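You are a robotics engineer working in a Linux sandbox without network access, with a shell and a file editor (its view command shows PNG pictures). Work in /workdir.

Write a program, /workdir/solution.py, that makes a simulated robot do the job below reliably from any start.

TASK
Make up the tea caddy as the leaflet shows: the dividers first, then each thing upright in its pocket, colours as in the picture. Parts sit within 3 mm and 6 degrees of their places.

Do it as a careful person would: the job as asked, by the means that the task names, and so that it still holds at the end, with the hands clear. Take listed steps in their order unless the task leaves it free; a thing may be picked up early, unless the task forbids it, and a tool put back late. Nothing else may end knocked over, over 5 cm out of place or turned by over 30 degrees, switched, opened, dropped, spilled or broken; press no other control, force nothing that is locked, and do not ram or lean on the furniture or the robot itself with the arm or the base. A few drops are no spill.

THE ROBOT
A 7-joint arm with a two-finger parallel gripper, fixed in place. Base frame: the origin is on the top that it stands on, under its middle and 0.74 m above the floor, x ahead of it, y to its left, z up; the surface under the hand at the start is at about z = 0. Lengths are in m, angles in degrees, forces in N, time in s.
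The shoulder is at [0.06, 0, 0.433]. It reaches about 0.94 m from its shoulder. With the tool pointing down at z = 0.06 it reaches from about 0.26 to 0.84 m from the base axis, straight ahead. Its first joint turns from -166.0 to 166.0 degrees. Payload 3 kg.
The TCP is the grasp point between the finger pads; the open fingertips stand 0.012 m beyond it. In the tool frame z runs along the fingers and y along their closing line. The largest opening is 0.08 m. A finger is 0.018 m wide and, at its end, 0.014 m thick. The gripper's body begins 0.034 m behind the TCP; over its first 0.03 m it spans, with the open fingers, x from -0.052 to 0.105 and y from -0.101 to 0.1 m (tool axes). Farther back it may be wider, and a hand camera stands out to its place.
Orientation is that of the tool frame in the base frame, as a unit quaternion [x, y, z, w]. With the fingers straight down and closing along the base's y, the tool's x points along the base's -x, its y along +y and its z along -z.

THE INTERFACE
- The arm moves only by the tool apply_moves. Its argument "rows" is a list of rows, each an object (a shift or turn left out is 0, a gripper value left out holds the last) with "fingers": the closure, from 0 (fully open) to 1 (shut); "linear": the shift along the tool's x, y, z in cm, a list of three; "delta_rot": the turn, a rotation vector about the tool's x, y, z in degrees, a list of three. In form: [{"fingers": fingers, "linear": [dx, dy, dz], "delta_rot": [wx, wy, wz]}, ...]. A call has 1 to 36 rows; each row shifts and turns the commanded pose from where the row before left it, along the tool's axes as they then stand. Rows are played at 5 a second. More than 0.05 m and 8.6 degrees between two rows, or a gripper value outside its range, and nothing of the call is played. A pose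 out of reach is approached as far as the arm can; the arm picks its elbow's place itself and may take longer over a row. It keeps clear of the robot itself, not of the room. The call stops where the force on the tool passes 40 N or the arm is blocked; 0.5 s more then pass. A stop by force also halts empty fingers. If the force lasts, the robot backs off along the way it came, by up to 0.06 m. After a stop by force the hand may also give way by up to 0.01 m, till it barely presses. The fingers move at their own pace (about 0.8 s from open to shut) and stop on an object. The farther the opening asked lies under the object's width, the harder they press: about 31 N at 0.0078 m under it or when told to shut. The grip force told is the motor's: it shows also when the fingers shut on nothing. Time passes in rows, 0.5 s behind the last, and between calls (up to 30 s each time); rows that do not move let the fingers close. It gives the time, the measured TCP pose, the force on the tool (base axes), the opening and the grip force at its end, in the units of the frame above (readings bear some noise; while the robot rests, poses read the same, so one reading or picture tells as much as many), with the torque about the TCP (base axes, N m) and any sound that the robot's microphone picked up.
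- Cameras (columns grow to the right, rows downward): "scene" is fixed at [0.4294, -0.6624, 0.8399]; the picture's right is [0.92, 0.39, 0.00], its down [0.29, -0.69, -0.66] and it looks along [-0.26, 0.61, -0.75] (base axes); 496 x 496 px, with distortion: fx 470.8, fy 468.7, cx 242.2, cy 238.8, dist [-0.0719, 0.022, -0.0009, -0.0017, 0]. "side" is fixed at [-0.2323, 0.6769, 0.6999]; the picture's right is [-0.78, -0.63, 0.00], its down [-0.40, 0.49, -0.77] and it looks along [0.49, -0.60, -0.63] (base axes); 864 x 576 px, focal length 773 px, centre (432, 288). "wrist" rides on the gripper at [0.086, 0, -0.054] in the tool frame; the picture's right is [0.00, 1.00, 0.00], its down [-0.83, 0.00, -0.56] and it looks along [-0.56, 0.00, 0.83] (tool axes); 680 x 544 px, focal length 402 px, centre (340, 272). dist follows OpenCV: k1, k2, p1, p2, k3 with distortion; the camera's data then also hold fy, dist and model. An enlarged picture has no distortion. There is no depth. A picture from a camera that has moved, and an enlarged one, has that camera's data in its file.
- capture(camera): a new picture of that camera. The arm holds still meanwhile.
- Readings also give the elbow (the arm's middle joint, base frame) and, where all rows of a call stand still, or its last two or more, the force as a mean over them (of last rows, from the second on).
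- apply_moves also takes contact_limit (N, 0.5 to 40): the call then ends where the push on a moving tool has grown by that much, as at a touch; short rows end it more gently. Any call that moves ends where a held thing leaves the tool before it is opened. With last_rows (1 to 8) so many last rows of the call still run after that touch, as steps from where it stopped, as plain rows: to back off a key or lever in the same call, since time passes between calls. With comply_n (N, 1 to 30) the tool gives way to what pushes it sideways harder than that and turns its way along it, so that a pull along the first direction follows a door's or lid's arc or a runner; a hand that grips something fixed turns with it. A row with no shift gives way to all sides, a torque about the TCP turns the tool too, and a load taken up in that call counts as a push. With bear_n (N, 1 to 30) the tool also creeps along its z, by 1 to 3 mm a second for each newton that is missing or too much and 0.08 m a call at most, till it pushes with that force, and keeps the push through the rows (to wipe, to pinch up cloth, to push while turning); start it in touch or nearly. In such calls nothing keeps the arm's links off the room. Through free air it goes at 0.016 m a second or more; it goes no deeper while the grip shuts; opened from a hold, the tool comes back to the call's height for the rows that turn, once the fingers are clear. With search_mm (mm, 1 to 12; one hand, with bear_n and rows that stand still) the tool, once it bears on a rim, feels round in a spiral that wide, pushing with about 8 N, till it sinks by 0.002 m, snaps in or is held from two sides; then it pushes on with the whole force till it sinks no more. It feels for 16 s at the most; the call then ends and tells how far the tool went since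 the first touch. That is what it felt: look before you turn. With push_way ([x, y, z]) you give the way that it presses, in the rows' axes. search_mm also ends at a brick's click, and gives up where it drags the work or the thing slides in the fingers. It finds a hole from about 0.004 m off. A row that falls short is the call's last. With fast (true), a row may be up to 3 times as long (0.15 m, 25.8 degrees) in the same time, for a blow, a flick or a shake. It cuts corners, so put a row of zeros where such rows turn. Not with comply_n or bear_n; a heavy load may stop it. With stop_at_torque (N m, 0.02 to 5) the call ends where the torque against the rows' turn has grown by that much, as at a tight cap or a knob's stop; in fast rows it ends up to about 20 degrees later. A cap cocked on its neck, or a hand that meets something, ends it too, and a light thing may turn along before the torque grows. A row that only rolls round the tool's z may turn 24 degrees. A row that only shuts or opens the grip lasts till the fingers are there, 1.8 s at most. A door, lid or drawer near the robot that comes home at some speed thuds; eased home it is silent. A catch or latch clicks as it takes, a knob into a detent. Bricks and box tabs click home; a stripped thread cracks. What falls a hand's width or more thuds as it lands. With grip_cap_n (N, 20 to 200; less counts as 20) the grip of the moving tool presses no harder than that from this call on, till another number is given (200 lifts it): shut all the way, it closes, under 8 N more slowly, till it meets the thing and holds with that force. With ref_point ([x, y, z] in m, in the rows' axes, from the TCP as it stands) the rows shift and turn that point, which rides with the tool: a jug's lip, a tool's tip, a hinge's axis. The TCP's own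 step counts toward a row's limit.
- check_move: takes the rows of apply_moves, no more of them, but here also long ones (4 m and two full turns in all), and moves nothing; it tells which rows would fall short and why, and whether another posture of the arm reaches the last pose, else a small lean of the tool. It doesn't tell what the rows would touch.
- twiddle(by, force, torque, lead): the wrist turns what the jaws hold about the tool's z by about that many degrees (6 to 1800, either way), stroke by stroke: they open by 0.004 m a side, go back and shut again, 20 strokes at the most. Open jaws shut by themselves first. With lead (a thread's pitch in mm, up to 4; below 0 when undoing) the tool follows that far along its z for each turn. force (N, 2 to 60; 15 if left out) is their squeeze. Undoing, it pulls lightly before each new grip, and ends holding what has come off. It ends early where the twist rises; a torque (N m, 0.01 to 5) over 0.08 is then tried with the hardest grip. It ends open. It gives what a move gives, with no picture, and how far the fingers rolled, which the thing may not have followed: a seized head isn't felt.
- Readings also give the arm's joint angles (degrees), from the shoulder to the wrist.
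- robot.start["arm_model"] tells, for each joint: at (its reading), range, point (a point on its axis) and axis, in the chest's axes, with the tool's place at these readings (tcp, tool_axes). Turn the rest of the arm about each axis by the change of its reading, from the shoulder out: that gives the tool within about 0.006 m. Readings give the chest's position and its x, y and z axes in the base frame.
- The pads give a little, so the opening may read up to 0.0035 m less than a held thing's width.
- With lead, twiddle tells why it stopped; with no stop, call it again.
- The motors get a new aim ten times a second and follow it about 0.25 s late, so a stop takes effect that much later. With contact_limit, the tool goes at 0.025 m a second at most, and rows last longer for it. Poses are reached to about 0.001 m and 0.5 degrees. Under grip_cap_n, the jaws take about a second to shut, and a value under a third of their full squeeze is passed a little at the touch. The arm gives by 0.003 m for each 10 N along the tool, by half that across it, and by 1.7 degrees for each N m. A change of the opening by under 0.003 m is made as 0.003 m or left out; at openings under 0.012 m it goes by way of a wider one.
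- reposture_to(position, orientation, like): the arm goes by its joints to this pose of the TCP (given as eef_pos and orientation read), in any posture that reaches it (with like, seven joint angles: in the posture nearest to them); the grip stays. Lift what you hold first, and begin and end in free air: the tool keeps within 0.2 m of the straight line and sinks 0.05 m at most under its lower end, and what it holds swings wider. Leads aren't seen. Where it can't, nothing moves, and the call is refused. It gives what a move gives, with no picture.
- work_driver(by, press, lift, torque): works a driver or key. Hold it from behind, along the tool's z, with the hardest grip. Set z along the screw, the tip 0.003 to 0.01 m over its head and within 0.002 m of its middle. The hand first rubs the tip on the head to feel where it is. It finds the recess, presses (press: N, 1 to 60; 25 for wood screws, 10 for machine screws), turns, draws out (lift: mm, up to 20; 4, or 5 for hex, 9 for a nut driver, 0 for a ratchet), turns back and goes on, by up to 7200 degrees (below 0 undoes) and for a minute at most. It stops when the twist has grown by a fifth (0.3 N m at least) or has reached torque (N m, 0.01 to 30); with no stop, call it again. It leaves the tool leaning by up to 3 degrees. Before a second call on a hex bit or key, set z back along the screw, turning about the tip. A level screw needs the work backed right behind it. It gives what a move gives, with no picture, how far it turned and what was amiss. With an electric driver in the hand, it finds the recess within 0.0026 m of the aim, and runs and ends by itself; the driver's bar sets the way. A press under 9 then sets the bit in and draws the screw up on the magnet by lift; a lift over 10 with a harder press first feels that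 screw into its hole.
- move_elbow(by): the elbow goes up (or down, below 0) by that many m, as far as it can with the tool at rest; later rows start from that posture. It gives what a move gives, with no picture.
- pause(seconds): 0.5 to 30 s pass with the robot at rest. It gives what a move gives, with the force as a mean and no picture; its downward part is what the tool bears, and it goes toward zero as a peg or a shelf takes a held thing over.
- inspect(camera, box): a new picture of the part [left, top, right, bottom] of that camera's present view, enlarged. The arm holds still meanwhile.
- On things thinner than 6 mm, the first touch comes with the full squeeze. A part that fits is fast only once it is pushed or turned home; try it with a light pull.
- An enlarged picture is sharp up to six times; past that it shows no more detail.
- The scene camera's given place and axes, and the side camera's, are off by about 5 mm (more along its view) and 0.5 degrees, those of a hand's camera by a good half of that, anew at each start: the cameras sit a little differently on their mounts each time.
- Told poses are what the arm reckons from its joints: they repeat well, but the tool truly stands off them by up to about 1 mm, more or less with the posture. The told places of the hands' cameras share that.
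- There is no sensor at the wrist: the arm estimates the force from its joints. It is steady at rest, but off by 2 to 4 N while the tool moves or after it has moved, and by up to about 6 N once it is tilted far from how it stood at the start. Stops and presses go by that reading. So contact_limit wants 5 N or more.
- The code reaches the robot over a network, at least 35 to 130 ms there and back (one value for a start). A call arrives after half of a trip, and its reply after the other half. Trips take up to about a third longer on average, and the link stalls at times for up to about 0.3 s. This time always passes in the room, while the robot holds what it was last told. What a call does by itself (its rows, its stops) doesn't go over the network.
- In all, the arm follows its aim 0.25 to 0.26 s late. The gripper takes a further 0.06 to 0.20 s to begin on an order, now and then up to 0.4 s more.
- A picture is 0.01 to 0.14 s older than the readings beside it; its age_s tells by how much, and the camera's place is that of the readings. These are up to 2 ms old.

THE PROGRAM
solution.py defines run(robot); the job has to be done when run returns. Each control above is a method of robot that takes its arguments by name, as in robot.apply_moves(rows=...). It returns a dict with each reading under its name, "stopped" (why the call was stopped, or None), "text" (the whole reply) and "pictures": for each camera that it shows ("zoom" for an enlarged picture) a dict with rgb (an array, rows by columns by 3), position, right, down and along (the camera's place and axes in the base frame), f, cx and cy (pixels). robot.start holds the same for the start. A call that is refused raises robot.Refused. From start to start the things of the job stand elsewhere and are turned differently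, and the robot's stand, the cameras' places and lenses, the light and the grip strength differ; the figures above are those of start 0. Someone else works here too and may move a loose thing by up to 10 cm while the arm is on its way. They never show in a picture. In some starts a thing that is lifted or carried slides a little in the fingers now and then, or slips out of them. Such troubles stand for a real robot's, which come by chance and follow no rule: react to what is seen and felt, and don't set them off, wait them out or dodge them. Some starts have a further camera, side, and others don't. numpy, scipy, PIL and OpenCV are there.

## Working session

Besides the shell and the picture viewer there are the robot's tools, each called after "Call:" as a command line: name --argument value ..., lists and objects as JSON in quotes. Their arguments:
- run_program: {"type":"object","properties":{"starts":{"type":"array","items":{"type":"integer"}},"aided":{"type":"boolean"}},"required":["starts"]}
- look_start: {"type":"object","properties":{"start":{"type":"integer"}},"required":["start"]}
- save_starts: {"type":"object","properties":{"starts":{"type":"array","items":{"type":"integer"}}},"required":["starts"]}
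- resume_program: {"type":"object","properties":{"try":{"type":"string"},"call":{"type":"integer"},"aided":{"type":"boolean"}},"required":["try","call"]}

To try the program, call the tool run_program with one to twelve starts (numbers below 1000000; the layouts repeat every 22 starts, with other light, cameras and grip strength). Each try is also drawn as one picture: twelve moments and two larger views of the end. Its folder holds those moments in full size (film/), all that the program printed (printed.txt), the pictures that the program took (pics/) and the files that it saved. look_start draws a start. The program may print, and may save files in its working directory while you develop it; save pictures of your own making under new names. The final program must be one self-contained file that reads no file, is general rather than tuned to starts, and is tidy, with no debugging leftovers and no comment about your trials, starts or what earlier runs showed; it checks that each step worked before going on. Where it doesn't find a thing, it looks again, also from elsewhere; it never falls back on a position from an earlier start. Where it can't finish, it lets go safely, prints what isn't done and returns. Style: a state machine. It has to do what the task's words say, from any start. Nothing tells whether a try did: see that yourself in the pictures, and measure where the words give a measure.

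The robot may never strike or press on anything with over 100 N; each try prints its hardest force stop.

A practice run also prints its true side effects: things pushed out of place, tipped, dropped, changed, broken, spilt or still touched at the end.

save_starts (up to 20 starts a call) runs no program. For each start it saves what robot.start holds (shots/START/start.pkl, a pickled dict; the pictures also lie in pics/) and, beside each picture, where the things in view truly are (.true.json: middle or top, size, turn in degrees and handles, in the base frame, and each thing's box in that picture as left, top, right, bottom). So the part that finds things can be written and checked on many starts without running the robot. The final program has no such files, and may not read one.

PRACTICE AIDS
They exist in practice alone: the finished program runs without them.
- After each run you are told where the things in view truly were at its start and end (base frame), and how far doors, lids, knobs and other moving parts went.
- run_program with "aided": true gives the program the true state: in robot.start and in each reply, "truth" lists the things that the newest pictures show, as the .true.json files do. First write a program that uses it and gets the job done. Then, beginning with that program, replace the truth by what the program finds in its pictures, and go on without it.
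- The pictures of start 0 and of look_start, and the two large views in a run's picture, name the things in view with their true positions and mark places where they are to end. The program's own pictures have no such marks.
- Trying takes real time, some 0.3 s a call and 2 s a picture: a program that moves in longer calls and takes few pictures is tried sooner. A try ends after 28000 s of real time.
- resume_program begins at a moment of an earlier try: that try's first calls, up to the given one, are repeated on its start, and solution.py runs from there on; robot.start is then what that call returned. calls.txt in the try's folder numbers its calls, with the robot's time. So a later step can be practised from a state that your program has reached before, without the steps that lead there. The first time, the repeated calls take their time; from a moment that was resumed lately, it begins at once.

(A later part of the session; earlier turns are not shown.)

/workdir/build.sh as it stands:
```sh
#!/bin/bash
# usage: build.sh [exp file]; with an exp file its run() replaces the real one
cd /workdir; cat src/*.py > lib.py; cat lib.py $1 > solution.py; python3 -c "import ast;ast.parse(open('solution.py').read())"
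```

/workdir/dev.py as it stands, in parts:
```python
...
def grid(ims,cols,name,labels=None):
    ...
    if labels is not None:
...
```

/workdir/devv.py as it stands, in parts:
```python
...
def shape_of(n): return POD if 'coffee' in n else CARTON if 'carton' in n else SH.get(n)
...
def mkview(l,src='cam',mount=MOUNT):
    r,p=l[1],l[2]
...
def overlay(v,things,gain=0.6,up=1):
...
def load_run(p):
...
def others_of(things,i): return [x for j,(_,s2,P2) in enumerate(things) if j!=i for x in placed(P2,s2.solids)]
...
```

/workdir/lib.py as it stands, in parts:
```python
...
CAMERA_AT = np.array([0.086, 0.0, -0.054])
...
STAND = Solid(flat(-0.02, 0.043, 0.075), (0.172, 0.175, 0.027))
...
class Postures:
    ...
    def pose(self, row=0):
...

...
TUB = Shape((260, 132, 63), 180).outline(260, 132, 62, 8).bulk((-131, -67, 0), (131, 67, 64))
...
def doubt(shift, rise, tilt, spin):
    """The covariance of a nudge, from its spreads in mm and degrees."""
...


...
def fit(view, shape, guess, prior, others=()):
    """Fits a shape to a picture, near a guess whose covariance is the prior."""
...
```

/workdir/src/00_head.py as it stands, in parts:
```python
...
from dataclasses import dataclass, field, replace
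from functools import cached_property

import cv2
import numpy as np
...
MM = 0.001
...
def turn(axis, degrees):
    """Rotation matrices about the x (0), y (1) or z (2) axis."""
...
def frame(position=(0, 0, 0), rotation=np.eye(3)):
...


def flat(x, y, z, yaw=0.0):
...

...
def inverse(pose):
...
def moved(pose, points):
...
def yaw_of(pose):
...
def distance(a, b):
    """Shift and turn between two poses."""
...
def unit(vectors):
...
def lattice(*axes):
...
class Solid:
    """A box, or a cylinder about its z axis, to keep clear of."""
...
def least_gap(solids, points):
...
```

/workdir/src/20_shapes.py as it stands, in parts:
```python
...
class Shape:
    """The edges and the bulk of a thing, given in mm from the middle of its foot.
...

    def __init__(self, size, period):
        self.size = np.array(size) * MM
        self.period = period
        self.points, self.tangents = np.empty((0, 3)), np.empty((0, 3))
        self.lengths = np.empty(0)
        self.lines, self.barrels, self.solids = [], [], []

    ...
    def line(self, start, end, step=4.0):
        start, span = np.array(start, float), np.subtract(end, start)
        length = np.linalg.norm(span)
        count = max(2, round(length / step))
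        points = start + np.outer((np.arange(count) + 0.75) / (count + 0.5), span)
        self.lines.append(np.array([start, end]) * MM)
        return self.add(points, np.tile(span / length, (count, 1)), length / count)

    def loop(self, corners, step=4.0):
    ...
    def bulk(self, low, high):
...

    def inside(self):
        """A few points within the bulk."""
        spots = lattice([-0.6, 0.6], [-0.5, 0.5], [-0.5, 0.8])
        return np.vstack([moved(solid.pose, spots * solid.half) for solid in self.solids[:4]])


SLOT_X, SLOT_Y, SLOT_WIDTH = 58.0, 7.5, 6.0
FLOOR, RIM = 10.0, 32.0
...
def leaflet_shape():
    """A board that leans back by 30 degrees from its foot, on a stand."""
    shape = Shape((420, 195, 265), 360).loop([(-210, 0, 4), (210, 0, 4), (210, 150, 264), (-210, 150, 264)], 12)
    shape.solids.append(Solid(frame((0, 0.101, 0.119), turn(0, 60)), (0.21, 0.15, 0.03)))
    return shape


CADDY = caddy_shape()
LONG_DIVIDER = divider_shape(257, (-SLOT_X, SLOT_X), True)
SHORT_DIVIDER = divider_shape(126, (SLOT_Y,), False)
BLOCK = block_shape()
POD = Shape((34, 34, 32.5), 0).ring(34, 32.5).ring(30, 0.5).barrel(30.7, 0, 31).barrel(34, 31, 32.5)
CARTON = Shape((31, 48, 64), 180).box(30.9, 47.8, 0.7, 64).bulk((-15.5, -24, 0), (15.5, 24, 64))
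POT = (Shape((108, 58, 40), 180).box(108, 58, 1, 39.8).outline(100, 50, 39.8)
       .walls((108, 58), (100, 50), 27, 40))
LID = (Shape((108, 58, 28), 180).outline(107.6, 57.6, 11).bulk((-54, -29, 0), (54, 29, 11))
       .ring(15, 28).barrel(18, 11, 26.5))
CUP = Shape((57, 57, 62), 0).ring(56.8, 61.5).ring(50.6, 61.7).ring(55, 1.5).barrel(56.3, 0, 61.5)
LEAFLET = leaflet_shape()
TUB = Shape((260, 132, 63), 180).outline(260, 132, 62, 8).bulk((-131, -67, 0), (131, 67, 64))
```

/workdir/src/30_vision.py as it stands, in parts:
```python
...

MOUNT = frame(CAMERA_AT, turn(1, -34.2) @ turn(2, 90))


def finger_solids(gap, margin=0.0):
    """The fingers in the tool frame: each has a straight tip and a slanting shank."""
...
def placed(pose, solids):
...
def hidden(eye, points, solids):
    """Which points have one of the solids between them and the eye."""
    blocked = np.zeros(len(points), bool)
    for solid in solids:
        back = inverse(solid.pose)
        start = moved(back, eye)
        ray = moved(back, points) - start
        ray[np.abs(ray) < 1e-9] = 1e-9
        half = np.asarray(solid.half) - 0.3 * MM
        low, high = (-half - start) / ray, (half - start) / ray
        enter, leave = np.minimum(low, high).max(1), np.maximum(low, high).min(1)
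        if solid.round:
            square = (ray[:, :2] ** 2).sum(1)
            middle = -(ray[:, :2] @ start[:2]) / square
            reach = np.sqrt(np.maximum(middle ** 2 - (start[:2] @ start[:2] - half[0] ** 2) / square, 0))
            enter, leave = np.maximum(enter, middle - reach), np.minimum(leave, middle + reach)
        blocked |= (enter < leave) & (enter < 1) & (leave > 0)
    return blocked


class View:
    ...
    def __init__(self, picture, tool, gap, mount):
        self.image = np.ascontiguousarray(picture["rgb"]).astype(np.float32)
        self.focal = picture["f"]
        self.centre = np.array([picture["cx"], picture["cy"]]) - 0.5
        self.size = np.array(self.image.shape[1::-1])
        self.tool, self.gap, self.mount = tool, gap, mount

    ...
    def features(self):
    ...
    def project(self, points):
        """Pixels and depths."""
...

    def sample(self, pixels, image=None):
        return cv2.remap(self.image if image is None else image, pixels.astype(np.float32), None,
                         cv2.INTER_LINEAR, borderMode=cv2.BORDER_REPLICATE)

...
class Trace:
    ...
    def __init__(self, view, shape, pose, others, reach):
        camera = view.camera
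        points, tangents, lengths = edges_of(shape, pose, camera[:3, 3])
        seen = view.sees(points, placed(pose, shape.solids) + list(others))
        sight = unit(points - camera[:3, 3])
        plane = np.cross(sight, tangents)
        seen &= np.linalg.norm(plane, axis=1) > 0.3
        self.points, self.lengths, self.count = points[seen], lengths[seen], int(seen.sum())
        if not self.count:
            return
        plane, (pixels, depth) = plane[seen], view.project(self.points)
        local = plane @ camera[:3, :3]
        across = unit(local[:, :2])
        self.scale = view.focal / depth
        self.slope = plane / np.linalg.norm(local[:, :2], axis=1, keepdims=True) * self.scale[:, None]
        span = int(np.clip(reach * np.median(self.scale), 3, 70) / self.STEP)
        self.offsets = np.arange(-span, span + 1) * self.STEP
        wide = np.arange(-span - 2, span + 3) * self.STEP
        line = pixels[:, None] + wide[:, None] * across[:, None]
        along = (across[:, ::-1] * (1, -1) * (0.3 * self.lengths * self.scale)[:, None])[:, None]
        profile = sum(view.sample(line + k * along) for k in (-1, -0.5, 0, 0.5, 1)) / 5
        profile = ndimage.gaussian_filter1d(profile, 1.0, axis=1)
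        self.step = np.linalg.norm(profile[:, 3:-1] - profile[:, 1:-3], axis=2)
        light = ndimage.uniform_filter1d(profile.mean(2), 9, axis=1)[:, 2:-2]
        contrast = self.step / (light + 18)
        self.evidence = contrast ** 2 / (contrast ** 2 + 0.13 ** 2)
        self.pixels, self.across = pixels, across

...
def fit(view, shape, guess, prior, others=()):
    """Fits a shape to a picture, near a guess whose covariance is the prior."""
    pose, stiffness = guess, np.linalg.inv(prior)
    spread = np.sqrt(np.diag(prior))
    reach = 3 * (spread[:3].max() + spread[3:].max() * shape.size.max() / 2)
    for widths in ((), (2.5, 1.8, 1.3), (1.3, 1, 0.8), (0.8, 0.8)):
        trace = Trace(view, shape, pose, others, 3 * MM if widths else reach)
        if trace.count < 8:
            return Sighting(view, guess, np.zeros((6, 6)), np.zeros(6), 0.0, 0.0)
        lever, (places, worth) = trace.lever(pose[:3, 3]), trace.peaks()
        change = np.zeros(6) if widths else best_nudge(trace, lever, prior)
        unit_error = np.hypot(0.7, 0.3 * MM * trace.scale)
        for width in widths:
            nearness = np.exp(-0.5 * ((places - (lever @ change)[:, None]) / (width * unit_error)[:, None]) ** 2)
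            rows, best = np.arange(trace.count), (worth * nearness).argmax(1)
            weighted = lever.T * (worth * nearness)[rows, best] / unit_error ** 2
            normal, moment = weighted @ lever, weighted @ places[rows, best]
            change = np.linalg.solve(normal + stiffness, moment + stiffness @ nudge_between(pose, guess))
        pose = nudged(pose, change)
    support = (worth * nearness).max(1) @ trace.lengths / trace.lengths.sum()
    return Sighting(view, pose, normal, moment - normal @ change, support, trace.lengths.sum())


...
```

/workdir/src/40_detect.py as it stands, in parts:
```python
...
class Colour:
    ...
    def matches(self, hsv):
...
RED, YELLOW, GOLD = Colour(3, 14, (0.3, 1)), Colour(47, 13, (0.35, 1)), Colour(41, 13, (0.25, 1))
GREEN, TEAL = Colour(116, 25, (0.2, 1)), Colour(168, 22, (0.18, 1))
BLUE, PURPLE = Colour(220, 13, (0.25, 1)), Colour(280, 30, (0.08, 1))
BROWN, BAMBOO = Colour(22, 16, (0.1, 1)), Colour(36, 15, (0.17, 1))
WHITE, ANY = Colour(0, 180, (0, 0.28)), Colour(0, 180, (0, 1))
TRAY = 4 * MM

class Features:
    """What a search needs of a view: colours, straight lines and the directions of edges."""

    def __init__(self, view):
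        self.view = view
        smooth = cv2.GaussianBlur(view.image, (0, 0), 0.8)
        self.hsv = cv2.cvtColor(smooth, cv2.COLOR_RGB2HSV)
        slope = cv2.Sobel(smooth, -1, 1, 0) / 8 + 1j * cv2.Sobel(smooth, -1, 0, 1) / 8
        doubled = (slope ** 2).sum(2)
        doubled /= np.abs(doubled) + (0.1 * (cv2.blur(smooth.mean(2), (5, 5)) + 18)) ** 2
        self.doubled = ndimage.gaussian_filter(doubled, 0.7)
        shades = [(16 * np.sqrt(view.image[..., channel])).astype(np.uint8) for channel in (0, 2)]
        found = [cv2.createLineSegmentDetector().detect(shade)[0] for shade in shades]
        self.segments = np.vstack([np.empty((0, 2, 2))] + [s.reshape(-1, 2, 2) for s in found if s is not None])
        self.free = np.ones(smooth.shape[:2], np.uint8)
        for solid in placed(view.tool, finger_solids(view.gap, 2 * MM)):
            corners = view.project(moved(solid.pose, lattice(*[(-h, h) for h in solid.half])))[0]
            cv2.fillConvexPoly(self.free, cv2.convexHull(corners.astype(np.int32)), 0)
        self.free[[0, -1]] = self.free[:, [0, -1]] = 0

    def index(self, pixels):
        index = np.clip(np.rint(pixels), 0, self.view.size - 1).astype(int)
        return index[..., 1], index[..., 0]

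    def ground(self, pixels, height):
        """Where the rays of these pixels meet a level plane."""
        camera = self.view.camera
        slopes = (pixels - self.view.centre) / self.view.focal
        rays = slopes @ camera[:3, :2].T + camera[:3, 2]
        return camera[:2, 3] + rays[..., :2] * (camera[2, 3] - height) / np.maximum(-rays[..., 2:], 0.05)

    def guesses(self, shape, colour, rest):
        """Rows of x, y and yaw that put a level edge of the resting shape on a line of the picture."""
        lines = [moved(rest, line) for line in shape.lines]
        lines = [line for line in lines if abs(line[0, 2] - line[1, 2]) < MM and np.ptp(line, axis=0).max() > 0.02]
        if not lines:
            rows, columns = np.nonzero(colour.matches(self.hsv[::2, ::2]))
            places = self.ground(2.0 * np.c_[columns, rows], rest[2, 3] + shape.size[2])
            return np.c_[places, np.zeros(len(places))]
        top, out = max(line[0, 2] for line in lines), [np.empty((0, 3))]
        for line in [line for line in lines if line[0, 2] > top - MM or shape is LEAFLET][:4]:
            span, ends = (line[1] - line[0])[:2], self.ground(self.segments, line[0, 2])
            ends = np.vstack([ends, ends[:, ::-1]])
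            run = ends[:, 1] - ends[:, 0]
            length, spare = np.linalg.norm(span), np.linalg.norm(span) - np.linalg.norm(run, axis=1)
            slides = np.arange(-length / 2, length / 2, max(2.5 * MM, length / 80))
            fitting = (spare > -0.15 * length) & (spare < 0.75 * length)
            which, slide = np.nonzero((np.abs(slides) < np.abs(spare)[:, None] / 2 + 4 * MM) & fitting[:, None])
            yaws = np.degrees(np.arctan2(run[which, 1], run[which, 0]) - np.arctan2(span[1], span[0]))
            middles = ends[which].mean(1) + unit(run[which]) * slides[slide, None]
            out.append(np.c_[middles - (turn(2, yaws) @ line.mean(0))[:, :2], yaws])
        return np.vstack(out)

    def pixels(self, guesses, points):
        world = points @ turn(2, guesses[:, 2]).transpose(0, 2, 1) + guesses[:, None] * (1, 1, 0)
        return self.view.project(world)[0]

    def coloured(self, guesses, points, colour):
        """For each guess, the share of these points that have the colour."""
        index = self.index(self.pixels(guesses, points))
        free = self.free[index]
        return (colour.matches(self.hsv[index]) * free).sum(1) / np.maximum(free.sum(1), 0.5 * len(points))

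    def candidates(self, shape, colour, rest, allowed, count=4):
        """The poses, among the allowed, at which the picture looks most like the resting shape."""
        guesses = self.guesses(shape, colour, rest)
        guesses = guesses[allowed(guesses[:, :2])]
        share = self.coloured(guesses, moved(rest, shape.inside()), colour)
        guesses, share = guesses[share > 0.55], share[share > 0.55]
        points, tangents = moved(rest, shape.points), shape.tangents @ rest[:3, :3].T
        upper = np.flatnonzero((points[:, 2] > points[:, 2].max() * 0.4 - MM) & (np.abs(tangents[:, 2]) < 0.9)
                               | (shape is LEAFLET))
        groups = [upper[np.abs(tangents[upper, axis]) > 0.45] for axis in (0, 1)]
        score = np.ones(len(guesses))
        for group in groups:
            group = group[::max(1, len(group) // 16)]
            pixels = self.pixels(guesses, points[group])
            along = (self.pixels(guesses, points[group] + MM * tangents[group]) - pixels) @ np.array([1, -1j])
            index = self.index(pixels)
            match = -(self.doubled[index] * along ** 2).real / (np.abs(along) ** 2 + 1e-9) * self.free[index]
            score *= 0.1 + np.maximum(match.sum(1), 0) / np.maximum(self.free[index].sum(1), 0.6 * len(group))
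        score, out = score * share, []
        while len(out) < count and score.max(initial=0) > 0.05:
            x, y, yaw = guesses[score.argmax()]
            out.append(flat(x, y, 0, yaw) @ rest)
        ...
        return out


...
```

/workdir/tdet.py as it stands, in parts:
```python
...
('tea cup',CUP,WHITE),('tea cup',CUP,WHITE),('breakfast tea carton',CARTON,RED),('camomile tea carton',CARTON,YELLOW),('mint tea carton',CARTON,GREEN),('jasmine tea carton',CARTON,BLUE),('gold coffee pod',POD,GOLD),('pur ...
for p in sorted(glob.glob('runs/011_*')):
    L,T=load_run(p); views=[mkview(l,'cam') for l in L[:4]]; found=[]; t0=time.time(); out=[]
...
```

```bash
cd /workdir && sed -i "s/for p in sorted(glob.glob('runs\/011_\*')):/for p in sorted(glob.glob(sys.argv[1] if len(sys.argv)>1 else 'runs\/011_*')):/" tdet.py && python3 -m cProfile -s tottime tdet.py runs/011_start39 | head -24 | cut -c1-150; python3 - <<'EOF'
from devv import *
L,T=load_run('runs/011_start39'); m,th=pickle.load(open('runs/011_start39/cal.pkl','rb'))
T=[[n,shape_of(n),P] for n,P in th]
v=[mkview(l,'cam',m) for l in L]
g=fit(v[0],TUB,flat(0.295,-0.585,0,0),doubt(8,4,0.1,3)); print(g.pose[:3,3],yaw_of(g.pose),g.support)
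T.append(['tub',TUB,g.pose])
grid([overlay(v[0],T,0.8,2)[250:1000,300:1300],overlay(v[2],T,0.8,2)[50:800,200:1200]],1,'v/a.png')
EOF
```

```text
39 31s tea c 0.85/4; leafl 0.74/4 (0.451 -0.022 -92); tub MISSING; pod b 0.54/2; sugar 0.47/3; sugar 1.19/3; long  0.82/3; short 0.54/3; short 0.23/2;
         2409214 function calls (2393100 primitive calls) in 31.589 seconds

   Ordered by: internal time

   ncalls  tottime  percall  cumtime  percall filename:lineno(function)
   107298    5.993    0.000    5.993    0.000 {method 'reduce' of 'numpy.ufunc' objects}
    76356    3.384    0.000    3.397    0.000 lib.py:52(moved)
     3616    3.226    0.001    6.339    0.002 lib.py:445(project)
      845    3.042    0.004    9.599    0.011 lib.py:701(pixels)
      557    2.241    0.004    9.338    0.017 lib.py:705(coloured)
     1492    1.798    0.001    6.669    0.004 lib.py:98(gap)
       72    1.705    0.024   24.143    0.335 lib.py:711(candidates)
     1421    0.810    0.001    2.057    0.001 lib.py:407(hidden)
     2887    0.798    0.000    0.802    0.000 _methods.py:98(_clip)
      577    0.696    0.001    0.696    0.001 lib.py:68(wrapped)
     4146    0.474    0.000    0.526    0.000 lib.py:21(turn)
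       72    0.419    0.006    1.201    0.017 lib.py:679(guesses)
      577    0.377    0.001    1.073    0.002 lib.py:635(matches)
     9741    0.373    0.000    1.886    0.000 _linalg.py:2623(norm)
     6670    0.309    0.000    0.309    0.000 {remap}
    21681    0.306    0.000    0.306    0.000 {method 'astype' of 'numpy.ndarray' objects}
        8    0.264    0.033    0.264    0.033 {method 'detect' of 'cv2.LineSegmentDetector' objects}
     1421    0.262    0.000    4.188    0.003 lib.py:485(__init__)
[ 0.29 -0.58  0.  ] 0.0 0.0
```

View /workdir/v/a.png

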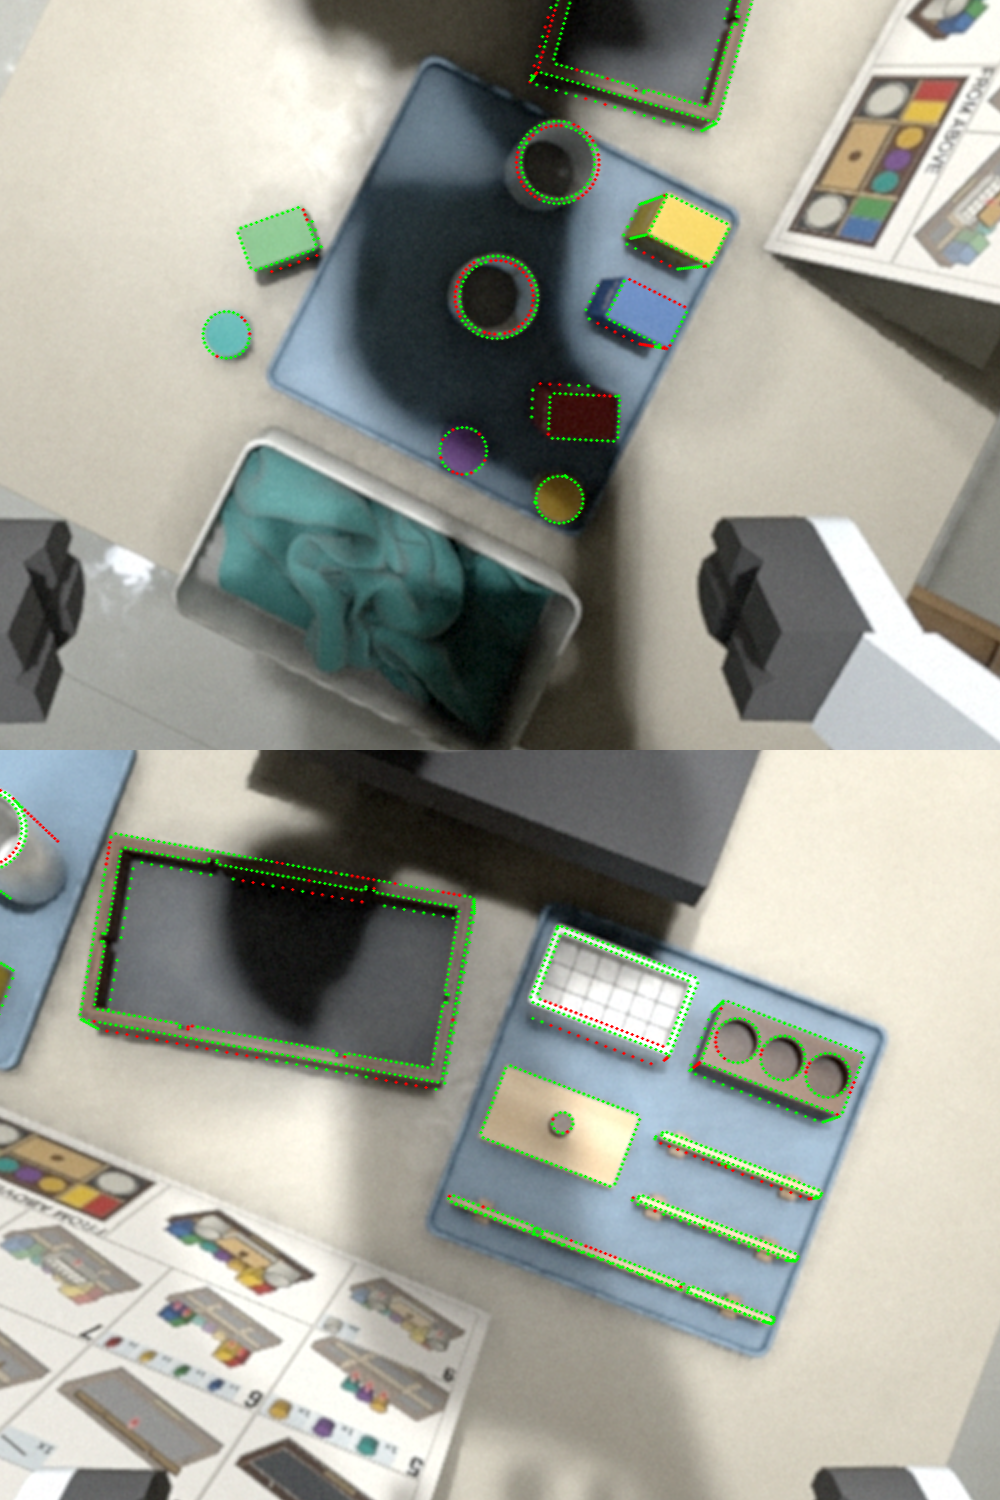

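```bash
cd /workdir && python3 - <<'EOF'
s=open('src/20_shapes.py').read()
s=s.replace('''    def __init__(self, size, period):
        self.size = np.array(size) * MM
        self.period = period
''','''    def __init__(self, size, period, face=None):
        self.size = np.array(size) * MM
        self.period = period
        corners = np.array([(-1, -1, 0), (1, -1, 0), (1, 1, 0)]) * self.size / 2 + (face or size[2]) * MM * Z
        self.sides = [corners[:2], corners[1:]] if period else []
''')
s=s.replace("self.lines, self.barrels, self.solids = [], [], []","self.barrels, self.solids = [], []").replace("        self.lines.append(np.array([start, end]) * MM)\n","")
s=s.replace('''    shape = Shape((420, 195, 265), 360).loop([(-210, 0, 4), (210, 0, 4), (210, 150, 264), (-210, 150, 264)], 12)
    shape.solids.append(Solid(frame((0, 0.101, 0.119), turn(0, 60)), (0.21, 0.15, 0.03)))
''','''    corners = np.array([(-210, 0, 4), (210, 0, 4), (210, 150, 264), (-210, 150, 264)])
    shape = Shape((420, 195, 265), 360).loop(corners, 12)
    shape.sides = [corners[:2] * MM, corners[2:] * MM]
    shape.solids.append(Solid(frame((0, 0.101, 0.119), turn(0, 60)), (0.21, 0.15, 0.03)))
''')
s=s.replace("LID = (Shape((108, 58, 28), 180)","LID = (Shape((108, 58, 28), 180, face=11)")
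s=s.replace(".bulk((-131, -67, 0), (131, 67, 64))",".bulk((-130, -66, 0), (130, 66, 62))")
s=s.replace("spots = lattice([-0.6, 0.6], [-0.5, 0.5], [-0.5, 0.8])\n        return np.vstack([moved(solid.pose, spots * solid.half) for solid in self.solids[:4]])",
"spots = lattice([-0.6, 0.6], [-0.5, 0.5], [-0.5, 0.8])\n        points = np.vstack([moved(solid.pose, spots * solid.half) for solid in self.solids[:4]])\n        return points if len(points) <= 16 else points[::3]")
open('src/20_shapes.py','w').write(s)
s=open('src/30_vision.py').read()
s=s.replace("half = np.asarray(solid.half) - 0.3 * MM","half = np.maximum(np.asarray(solid.half) - 0.8 * MM, 0.2 * MM)")
s=s.replace('''    blocked = np.zeros(len(points), bool)
    for solid in solids:
        back''','''    blocked = np.zeros(len(points), bool)
    if not len(points):
        return blocked
    axis = unit(points.mean(0) - eye)
    cone = np.arccos(np.clip((unit(points - eye) @ axis).min(), -1, 1))
    middles = np.array([solid.pose[:3, 3] for solid in solids]) - eye
    sizes = np.linalg.norm([solid.half for solid in solids], axis=1) / np.linalg.norm(middles, axis=1)
    near = np.arccos(np.clip(unit(middles) @ axis, -1, 1)) < cone + np.where(sizes < 1, np.arcsin(sizes.clip(0, 1)), 4)
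    for solid in compress(solids, near):
        back''')
s=s.replace('''        self.image = np.ascontiguousarray(picture["rgb"]).astype(np.float32)
''','''        self.image = np.ascontiguousarray(picture["rgb"]).astype(np.float32)
        self.vivid = CHROMA_GAIN * self.image - (CHROMA_GAIN - 1) * self.image.mean(2, keepdims=True)
''')
s=s.replace('''    def sample(self, pixels, image=None):
        return cv2.remap(self.image if image is None else image, pixels.astype(np.float32), None,
                         cv2.INTER_LINEAR, borderMode=cv2.BORDER_REPLICATE)''','''    def sample(self, pixels):
        return cv2.remap(self.vivid, pixels.astype(np.float32), None, cv2.INTER_LINEAR, None, cv2.BORDER_REPLICATE)''')
s=s.replace("MOUNT = frame(CAMERA_AT, turn(1, -34.2) @ turn(2, 90))\n","MOUNT = frame(CAMERA_AT, turn(1, -34.2) @ turn(2, 90))\nCHROMA_GAIN = 2.0\nFAINT_EDGE = 0.1\n")
s=s.replace("contrast ** 2 + 0.13 ** 2","contrast ** 2 + FAINT_EDGE ** 2")
open('src/30_vision.py','w').write(s)
s=open('src/00_head.py').read().replace("from functools import cached_property\n","from functools import cached_property\nfrom itertools import compress\n"); open('src/00_head.py','w').write(s)
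s=open('src/40_detect.py').read()
i=s.index('class Features:')
s=s[:i]+'''class Features:
    """What a search needs of a view: colours, straight lines and the directions of edges."""

    def __init__(self, view):
        self.view, self.masks = view, {}
        self.hsv = cv2.cvtColor(cv2.GaussianBlur(view.image, (0, 0), 0.8), cv2.COLOR_RGB2HSV)
        self.free = np.ones(self.hsv.shape[:2], np.uint8)
        for solid in placed(view.tool, finger_solids(view.gap, 2 * MM)):
            corners = view.project(moved(solid.pose, lattice(*[(-h, h) for h in solid.half])))[0]
            cv2.fillConvexPoly(self.free, cv2.convexHull(corners.astype(np.int32)), 0)
        self.free[[0, -1]] = self.free[:, [0, -1]] = 0

    @cached_property
    def grain(self):
        """Per pixel, a number whose angle is twice the gradient's and whose size nears 1 on a clear edge."""
        smooth = cv2.GaussianBlur(self.view.vivid, (0, 0), 0.8)
        slope = (cv2.Sobel(smooth, -1, 1, 0) + 1j * cv2.Sobel(smooth, -1, 0, 1)) / 8
        doubled = (slope ** 2).sum(2)
        doubled /= np.abs(doubled) + (0.08 * (cv2.blur(smooth.mean(2), (5, 5)) + 18)) ** 2
        return ndimage.gaussian_filter(doubled, 0.7) * self.free

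    @cached_property
    def segments(self):
        shades = [(16 * np.sqrt(self.view.vivid[..., channel].clip(0, 250))).astype(np.uint8) for channel in (0, 2)]
        found = [cv2.createLineSegmentDetector().detect(shade)[0] for shade in shades]
        return np.vstack([np.empty((0, 2, 2))] + [ends.reshape(-1, 2, 2) for ends in found if ends is not None])

    def mask(self, colour):
        if colour not in self.masks:
            self.masks[colour] = colour.matches(self.hsv) * self.free
        return self.masks[colour]

    def ground(self, pixels, height):
        """Where the rays of these pixels meet a level plane."""
        camera = self.view.camera
        rays = (pixels - self.view.centre) / self.view.focal @ camera[:3, :2].T + camera[:3, 2]
        return camera[:2, 3] + rays[..., :2] * (camera[2, 3] - height) / np.maximum(-rays[..., 2:], 0.05)

    def guesses(self, shape, colour, foot):
        """Rows of x, y and yaw that put a side of the shape on a line, or its round top on its colour."""
        if not shape.sides:
            rows, columns = np.nonzero(self.mask(colour)[::2, ::2])
            return np.c_[self.ground(2.0 * np.c_[columns, rows], foot + shape.size[2]), np.zeros(len(rows))]
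        out = []
        for side in shape.sides:
            span, ends = side[1] - side[0], self.ground(self.segments, foot + side[0, 2])
            ends = np.vstack([ends, ends[:, ::-1]])
            run, length = ends[:, 1] - ends[:, 0], np.linalg.norm(span)
            spare = length - np.linalg.norm(run, axis=1)
            slides = np.arange(-length / 2, length / 2, max(2.5 * MM, length / 80))
            fitting = (spare > -0.15 * length) & (spare < 0.75 * length) & (length > 0.01)
            which, slide = np.nonzero((np.abs(slides) < np.abs(spare)[:, None] / 2 + 4 * MM) & fitting[:, None])
            yaws = np.degrees(np.arctan2(run[which, 1], run[which, 0]) - np.arctan2(span[1], span[0]))
            middles = ends[which].mean(1) + unit(run[which]) * slides[slide, None]
            out.append(np.c_[middles - (turn(2, yaws) @ side.mean(0))[:, :2], yaws])
        return np.vstack(out)

    def pixels(self, guesses, points):
        """Where a shape's points show for each guess, as complex numbers."""
        yaws, (x, y, z) = np.radians(guesses[:, 2]), points.T
        terms = np.c_[guesses[:, :2], np.cos(yaws), np.sin(yaws), np.ones(len(yaws))].astype(np.float32)
        back, none = inverse(self.view.camera)[:3], np.zeros(len(points))
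        one = none + 1
        world = np.array([[one, none, none, none], [none, one, none, none], [x, y, none, none],
                          [-y, x, none, none], [none, none, z, one]])
        across, down, depth = terms @ np.einsum("ij,tjp->itp", back, world).astype(np.float32)
        return (across + 1j * down) * (self.view.focal / np.maximum(depth, 1e-3)) + complex(*self.view.centre)

    def index(self, pixels):
        width, height = self.view.size
        return (pixels.imag + 0.5).clip(0, height - 1).astype(int), (pixels.real + 0.5).clip(0, width - 1).astype(int)

    def coloured(self, guesses, points, colour):
        """For each guess, the share of these points that have the colour."""
        index = self.index(self.pixels(guesses, points))
        return self.mask(colour)[index].sum(1) / np.maximum(self.free[index].sum(1), 0.5 * len(points))

    def candidates(self, shape, colour, foot, allowed, count=3):
        """The poses, among the allowed, at which the picture looks most like the shape."""
        guesses = self.guesses(shape, colour, foot)
        points, tangents = shape.points + foot * Z, shape.tangents
        score = self.coloured(guesses, shape.inside() + foot * Z, colour)
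        upper = (shape.points[:, 2] > 0.35 * shape.size[2]) | (shape is LEAFLET)
        for axis, least in enumerate((0.55, 0.12)):
            guesses, score = guesses[score > least], score[score > least]
            group = np.flatnonzero(upper & (np.abs(tangents[:, axis]) > 0.45))
            group = group[::max(1, len(group) // 14)]
            pixels = self.pixels(guesses, points[group])
            along = np.conj(self.pixels(guesses, points[group] + 2 * MM * tangents[group]) - pixels)
            index = self.index(pixels)
            match = -(self.grain[index] * along ** 2).real / (np.abs(along) ** 2 + 1e-6)
            score *= 0.1 + np.maximum(match.sum(1), 0) / np.maximum(self.free[index].sum(1), 0.6 * len(group))
        order = np.argsort(-score)[:1500]
        guesses, out = guesses[order[(score[order] > 0.05) & allowed(guesses[order, :2])]], []
        while len(guesses) and len(out) < count:
            out.append(flat(*guesses[0, :2], foot, guesses[0, 2]))
            guesses = guesses[np.linalg.norm(guesses[:, :2] - guesses[0, :2], axis=1) > 0.012]
        return out


def credit(sighting, shape, colour):
    """How much a sighting speaks for the thing being there; below 0 it speaks against it."""
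    share = sighting.view.features.coloured(np.zeros((1, 3)), moved(sighting.pose, shape.inside()), colour)[0]
    return (sighting.support * min(1, share / 0.7) - 0.35) * min(1, 2.5 * sighting.length / shape.lengths.sum())


def detect(views, shape, colour, others, allowed, drift):
    """The places where the views may show a thing, the best first, each as its credit and its sightings.

    The drift is how many mm the views may disagree by.
    """
    found = []
    for view in views:
        for pose in view.features.candidates(shape, colour, TRAY / 2, allowed):
            if any(distance(pose, group[0].pose)[0] < (drift + 3) * MM for _, group in found):
                continue
            first = fit(view, shape, pose, doubt(2, 2, 0.2, 2), others)
            if credit(first, shape, colour) > 0:
                group = [first] + [fit(other, shape, first.pose, doubt(drift, 2, 0.2, 1), others)
                                   for other in views if other is not view]
                credits = np.array([credit(sighting, shape, colour) for sighting in group])
                found.append((credits.sum(), list(compress(group, credits > 0))))
    return sorted(found, key=lambda entry: -entry[0])


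'''
open('src/40_detect.py','w').write(s)
EOF
./build.sh; cat > tdet.py <<'EOF'
from devv import *
import time,sys
K=[('tea caddy',CADDY,BROWN),('leaflet',LEAFLET,ANY),('tub',TUB,TEAL),('pod block',BLOCK,BROWN),('sugar pot',POT,WHITE),('sugar pot lid',LID,BAMBOO),('long divider',LONG_DIVIDER,BAMBOO),('short divider',SHORT_DIVIDER,BAMBOO),('short divider',SHORT_DIVIDER,BAMBOO),
('tea cup',CUP,WHITE),('tea cup',CUP,WHITE),('breakfast tea carton',CARTON,RED),('camomile tea carton',CARTON,YELLOW),('mint tea carton',CARTON,GREEN),('jasmine tea carton',CARTON,BLUE),('gold coffee pod',POD,GOLD),('purple coffee pod',POD,PURPLE),('teal coffee pod',POD,TEAL)]
for p in sorted(glob.glob(sys.argv[1] if len(sys.argv)>1 else 'runs/011_*')):
    L,T=load_run(p); m,_=pickle.load(open(p+'/cal.pkl','rb')); views=[mkview(l,'cam') for l in L[:4]]; found=[]; t0=time.time(); out=[]
    for n,s,c in K:
        oth=others_of(found,-1)
        def allowed(xy):
            r=np.hypot(*xy.T); return (r<0.9)&(r>0.15)&(least_gap(oth+[STAND],np.c_[xy,np.full(len(xy),0.008)])>0.004)
        F=detect(views,s,c,oth,allowed,5 if s is CADDY else 2)
        if s is CADDY:
            for v in views: v.mount=m
        if not F: out.append(n+' MISSING'); continue
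        cr,g=F[0]; P=g[0].pose; found.append([n,s,P])
        err=lambda P: min([distance(P,t[2])[0] for t in T if t[0]==n],default=distance(P,found[-1][2])[0]); e=err(P)
        fal=max([c for c,g in F if err(g[0].pose)>0.015],default=-1)
        out.append('%s %.1f'%(n[:5],cr)+('/%.1f'%fal if fal>0 else '')+(' BAD %.0f'%(e*1000) if e>(0.012 if s is CADDY else 0.005) else '')+(' (%.3f %.3f %.3f %.0f)'%(*P[:3,3],yaw_of(P)) if n in('leaflet','tub') else ''))
    print(p[-2:],'%.0fs'%(time.time()-t0),'; '.join(out))
EOF
python3 tdet.py
```

```text
24 7s tea c 1.6/0.6; leafl 1.6/0.4 (0.439 0.148 0.003 -90); tub 1.2/0.8 (0.297 -0.389 -0.001 180); pod b 0.9; sugar 1.0/0.1; sugar 1.6/0.4; long  1.1/0.3; short 0.7/0.0; short 0.6/0.0; tea c 1.2; tea c 0.8; break 1.5; camom 2.0; mint  1.5; jasmi 1.2; gold  1.3; purpl 0.4; teal  1.0
25 6s tea c 1.8/0.8; leafl 1.6/0.3 (0.450 -0.013 0.003 -88); tub 0.9/0.4 (0.298 -0.539 -0.001 -0); pod b 1.4/0.2; sugar 0.9/0.2; sugar 1.6/0.7; long  1.3/1.0; short 1.0/0.1; short 0.8/0.3; tea c 0.9; tea c 0.8; break 1.2/0.0; camom 1.4; mint  0.9/0.0; jasmi 1.3; gold  0.8; purpl 1.2; teal  1.4
28 6s tea c 0.9/0.1; leafl 0.8/0.4 (0.455 -0.231 0.004 -89); tub 0.6/0.4 (0.297 -0.789 0.002 180); pod b 0.8; sugar 0.7/0.2; sugar 1.9/0.7; long  1.5; short 0.9/0.4; short 0.8/0.4; tea c 0.4; tea c 0.4; break 0.3; camom 0.8; mint  0.7; jasmi 0.7; gold  0.3; purpl 0.5; teal  -0.3 BAD 276
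29 7s tea c 1.6/0.9; leafl 1.4/0.4 (0.452 0.157 0.004 -89); tub 1.0/0.2 (0.294 -0.389 -0.004 -0); pod b 0.9/0.1; sugar 0.9/0.1; sugar 1.6/0.8; long  1.2; short 0.6/0.2; short 0.6/0.2; tea c 1.0; tea c 0.8; break 1.2; camom 2.0; mint  1.4; jasmi 1.3; gold  1.2; purpl 0.6; teal  0.7
31 6s tea c 1.6/0.8; leafl 1.4/0.1 (0.450 -0.013 0.004 -90); tub 0.8/0.3 (0.296 -0.589 -0.002 -0); pod b 1.2/0.1; sugar 1.0/0.1; sugar 1.6/0.5; long  1.3/1.2; short 1.0/0.5; short 0.8/0.5; tea c 0.7; tea c 0.7; break 0.9; camom 1.5; mint  0.8; jasmi 1.1; gold  0.9; purpl 0.7; teal  0.7
36 5s tea c 1.5/1.4; leafl 1.0/0.5 (0.390 -0.250 0.004 -134); tub 0.2/0.1 (-0.067 -0.486 -0.001 135); pod b 1.3/0.1; sugar 1.4/0.2; sugar 2.1/0.1; long  1.5/0.3; short 1.2/0.4; short 1.1/0.4; tea c 0.7; tea c 0.4; break 0.8; camom 1.6; mint  1.0; jasmi 0.9; gold  0.8; purpl 0.1; teal  0.7
39 6s tea c 1.0; leafl 0.9 (0.454 -0.022 0.003 -92); tub 0.8/0.4 (0.297 -0.590 -0.002 -0); pod b 0.7; sugar 0.6; sugar 1.5/0.5; long  1.2/1.0; short 0.7; short 0.5; tea c 0.5; tea c 0.4; break 0.5; camom 1.3; mint  0.6; jasmi 0.8; gold  0.7; purpl 0.6; teal  0.5
43 6s tea c 1.7/0.6; leafl 1.2/0.1 (0.411 -0.218 0.004 -134); tub 0.6 (-0.059 -0.492 0.001 -45); pod b 1.3/0.0; sugar 1.4; sugar 2.2/1.0; long  1.4/0.3; short 1.2; short 1.0/1.0; tea c 0.8; tea c 0.6; break 0.8; camom 1.4; mint  1.0/0.2; jasmi 0.7; gold  0.7; purpl 0.6; teal  0.3
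```

```bash
cd /workdir && python3 - <<'EOF'
from devv import *
ims=[]
for s,names in ((36,['purple','tea cup','teal']),(43,['teal','purple']),(28,['teal','gold','break','tea cup']),(24,['purple','tea cup'])):
    L,T=load_run(f'runs/011_start{s}'); m,th=pickle.load(open(f'runs/011_start{s}/cal.pkl','rb')); T=[[n,shape_of(n),P] for n,P in th]
    for nm in names:
        i=[k for k,t in enumerate(T) if t[0].startswith(nm)][0]
        for j in (0,1):
            v=mkview(L[j],'cam',m); u=v.project(T[i][2][:3,3]+0.02*Z)[0]
            g=fit(v,T[i][1],T[i][2],doubt(2,2,.2,1),others_of(T,i))
            im=overlay(v,[[0,T[i][1],g.pose]],0.7,2); im=cv2.getRectSubPix(im,(160,160),tuple(map(float,u*2)))
            ims.append((im,'%d %.2f %.2f'%(s,g.support,g.length/T[i][1].lengths.sum())))
grid([i for i,_ in ims],8,'v/a.png',[l for _,l in ims])
EOF
```

```text
(no output)
```

View /workdir/v/a.png

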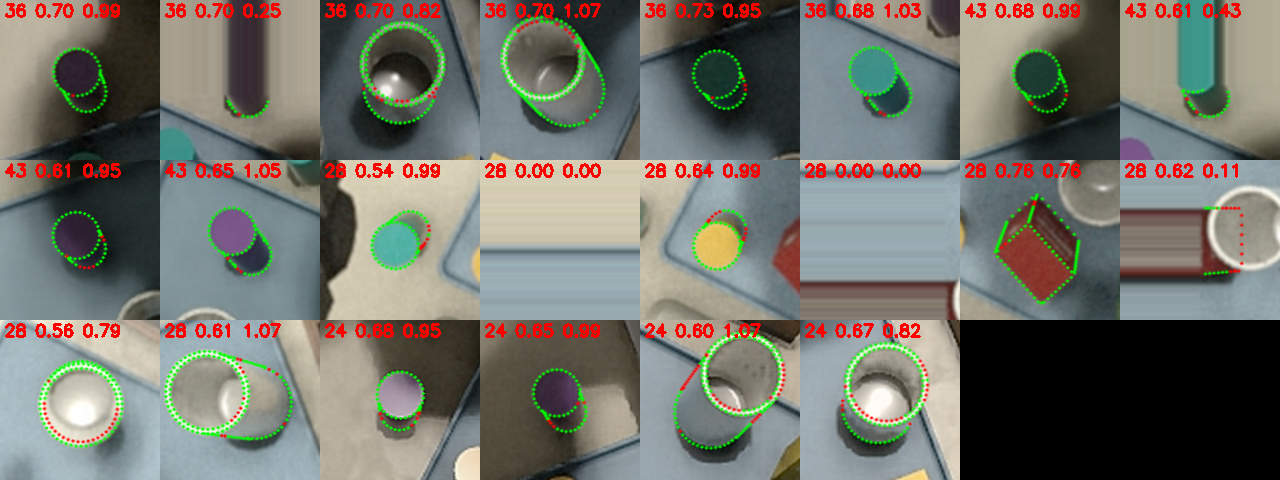

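```bash
cd /workdir && python3 - <<'EOF'
s=open('src/20_shapes.py').read()
i=s.index('    def inside(self):'); j=s.index('SLOT_X, SLOT_Y')
s=s[:i]+'''    @cached_property
    def skin(self):
        """Points just under the top faces, where the thing's colour shows best."""
        points = []
        for solid in self.solids[:4]:
            spots = lattice([-0.6, 0, 0.6], [-0.55, 0.55], [0.9]) if solid.round else lattice(
                [-0.9, -0.3, 0.3, 0.9], [-0.4, 0.4], [0.9])
            points.append(moved(solid.pose, spots[:, [1, 0, 2] if solid.half[1] > solid.half[0] else [0, 1, 2]]
                                * solid.half))
        points = np.vstack(points)
        return points if len(points) <= 16 else points[::2]


'''+s[j:]
open('src/20_shapes.py','w').write(s)
s=open('src/40_detect.py').read().replace("shape.inside()","shape.skin")
s=s.replace("(sighting.support * min(1, share / 0.7) - 0.35)","(sighting.support * min(1, share / 0.85) - 0.35)")
open('src/40_detect.py','w').write(s)
s=open('src/30_vision.py').read()
s=s.replace('''    support = (worth * nearness).max(1) @ trace.lengths / trace.lengths.sum()
    return''','''    weights = (trace.tangents @ pose[:3, :2]) ** 2 * trace.lengths[:, None]
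    found = (worth * nearness).max(1)
    overall = found @ trace.lengths / trace.lengths.sum()
    weakest = ((found @ weights + 4 * MM * overall) / (weights.sum(0) + 4 * MM)).min()
    support = (overall + weakest) / 2
    return''')
s=s.replace("self.points, self.lengths, self.count = points[seen], lengths[seen], int(seen.sum())","self.points, self.tangents, self.lengths = points[seen], tangents[seen], lengths[seen]\n        self.count = len(self.points)")
open('src/30_vision.py','w').write(s)
EOF
./build.sh; python3 tdet.py | sed 's/([^)]*)//g'
```

```text
24 7s tea c 1.5; leafl 1.3 ; tub 0.4/0.1 ; pod b 0.8/0.2; sugar 0.9; sugar 1.6; long  0.9; short 0.7; short 0.6; tea c 1.2; tea c 0.5; break 1.4; camom 2.0; mint  1.5; jasmi 1.0; gold  1.1; purpl 0.3; teal  1.1
25 6s tea c 1.8/1.0; leafl 1.3 ; tub 0.4 ; pod b 1.2/0.2; sugar 0.8; sugar 1.6/0.4; long  1.3/0.2; short 1.0/0.3; short 0.8/0.3; tea c 0.9; tea c 0.7; break 1.2/0.0; camom 1.4; mint  0.8; jasmi 1.2; gold  0.7; purpl 1.2; teal  1.4
28 5s tea c 0.8; leafl 0.6/0.4 ; tub 0.3/0.1 ; pod b 0.7; sugar 0.7/0.1; sugar 1.9/0.3; long  1.2/0.1; short 0.9/0.0; short 0.7/0.0; tea c 0.4; tea c 0.4; break 0.3; camom 0.8; mint  0.1; jasmi 0.6; gold  0.3; purpl 0.5; teal coffee pod MISSING
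29 6s tea c 1.5; leafl 1.3/0.0 ; tub 0.7 ; pod b 0.8/0.0; sugar 0.7; sugar 1.6/0.5; long  0.9/0.1; short 0.6; short 0.6; tea c 0.9; tea c 0.7; break 1.1; camom 2.0; mint  1.3; jasmi 1.0; gold  1.2; purpl 0.6; teal  0.5
31 6s tea c 1.5; leafl 1.1 ; tub 0.6/0.2 ; pod b 1.1/0.0; sugar 0.9/0.2; sugar 1.5/0.0; long  1.2/0.2; short 0.9; short 0.8/0.3; tea c 0.7; tea c 0.6; break 0.8; camom 1.5; mint  0.8; jasmi 1.0; gold  0.8; purpl 0.7; teal  0.6
36 7s tea c 1.4/0.1; leafl 1.1/0.5 ; tub 0.5 ; pod b 1.2/0.1; sugar 1.3/0.0; sugar 2.1/0.1; long  1.4/0.3; short 1.2; short 1.1; tea c 0.3; tea c 0.3; break 0.7; camom 1.6; mint  1.0; jasmi 0.8; gold  0.8; purpl 0.1; teal  0.7
39 6s tea c 0.8; leafl 0.7 ; tub 0.6/0.0 ; pod b 0.8; sugar 0.5; sugar 1.4/0.1; long  1.1/0.1; short 0.6; short 0.4; tea c 0.5; tea c 0.4; break 0.5; camom 1.2; mint  0.5; jasmi 0.7; gold  0.7; purpl 0.6; teal  0.4
43 6s tea c 1.7; leafl 1.0/0.0 ; tub 0.5 ; pod b 1.2; sugar 1.3; sugar 2.1/0.6; long  1.4; short 1.2; short 1.0; tea c 0.6; tea c 0.5; break 0.7; camom 1.4; mint  0.9/0.1; jasmi 0.6; gold  0.8; purpl 0.6; teal  0.2
```

```bash
cd /workdir && python3 - <<'EOF'
from devv import *
for s,nm,col in ((36,'purple',PURPLE),(43,'teal',TEAL),(28,'teal',TEAL),(28,'mint',GREEN),(36,'tea cup',WHITE),(24,'purple',PURPLE)):
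    L,T=load_run(f'runs/011_start{s}'); m,th=pickle.load(open(f'runs/011_start{s}/cal.pkl','rb')); T=[[n,shape_of(n),P] for n,P in th]
    i=[k for k,t in enumerate(T) if t[0].startswith(nm)][0]; sh=T[i][1]
    for j in (0,1):
        v=mkview(L[j],'cam',m); g=fit(v,sh,T[i][2],doubt(2,2,.2,1),others_of(T,i))
        if g.length==0: continue
        f=v.features; idx=f.index(f.pixels(np.zeros((1,3)),moved(g.pose,sh.skin)))
        c=f.candidates(sh,col,0.002,lambda xy:np.hypot(*(xy-g.pose[:2,3]).T)<0.03)
        print(s,nm,j,'sup %.2f cr %.2f'%(g.support,credit(g,sh,col)),'hue',f.hsv[idx][0][::2,0].round(),'sat',f.hsv[idx][0][::2,1],'free',f.free[idx].mean(),len(c))
EOF
```

```text
36 purple 0 sup 0.70 cr 0.34 hue [301. 302. 309. 321. 300. 320.] sat [0.36 0.39 0.34 0.31 0.41 0.36] free 1.0 1
36 purple 1 sup 0.66 cr -0.22 hue [329. 314.  27. 329. 312.  34.] sat [0.29 0.26 0.15 0.29 0.23 0.19] free 0.0 0
43 teal 0 sup 0.68 cr 0.33 hue [156. 160. 159. 157. 160. 153.] sat [0.64 0.65 0.64 0.63 0.65 0.55] free 1.0 1
43 teal 1 sup 0.62 cr -0.23 hue [171. 171. 171. 171. 171. 171.] sat [0.72 0.72 0.73 0.72 0.72 0.73] free 0.08333333333333333 0
28 teal 0 sup 0.54 cr 0.19 hue [170. 171. 171. 170. 171. 171.] sat [0.61 0.68 0.61 0.59 0.67 0.61] free 0.8333333333333334 1
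28 mint 0 sup 0.64 cr 0.29 hue [101. 113. 114. 112.] sat [0.74 0.64 0.58 0.55] free 1.0 3
28 mint 1 sup 0.65 cr -0.16 hue [110. 112. 112. 115.] sat [0.3  0.43 0.46 0.42] free 0.125 3
36 tea cup 0 sup 0.69 cr 0.06 hue [42. 43. 39.] sat [0.28 0.31 0.3 ] free 1.0 3
36 tea cup 1 sup 0.68 cr 0.33 hue [42. 41. 40.] sat [0.26 0.22 0.18] free 1.0 3
24 purple 0 sup 0.67 cr 0.17 hue [312. 305. 297. 312. 302. 293.] sat [0.12 0.14 0.23 0.12 0.15 0.29] free 1.0 1
24 purple 1 sup 0.67 cr 0.32 hue [294. 287. 286. 293. 287. 287.] sat [0.42 0.45 0.43 0.43 0.45 0.42] free 1.0 1
```

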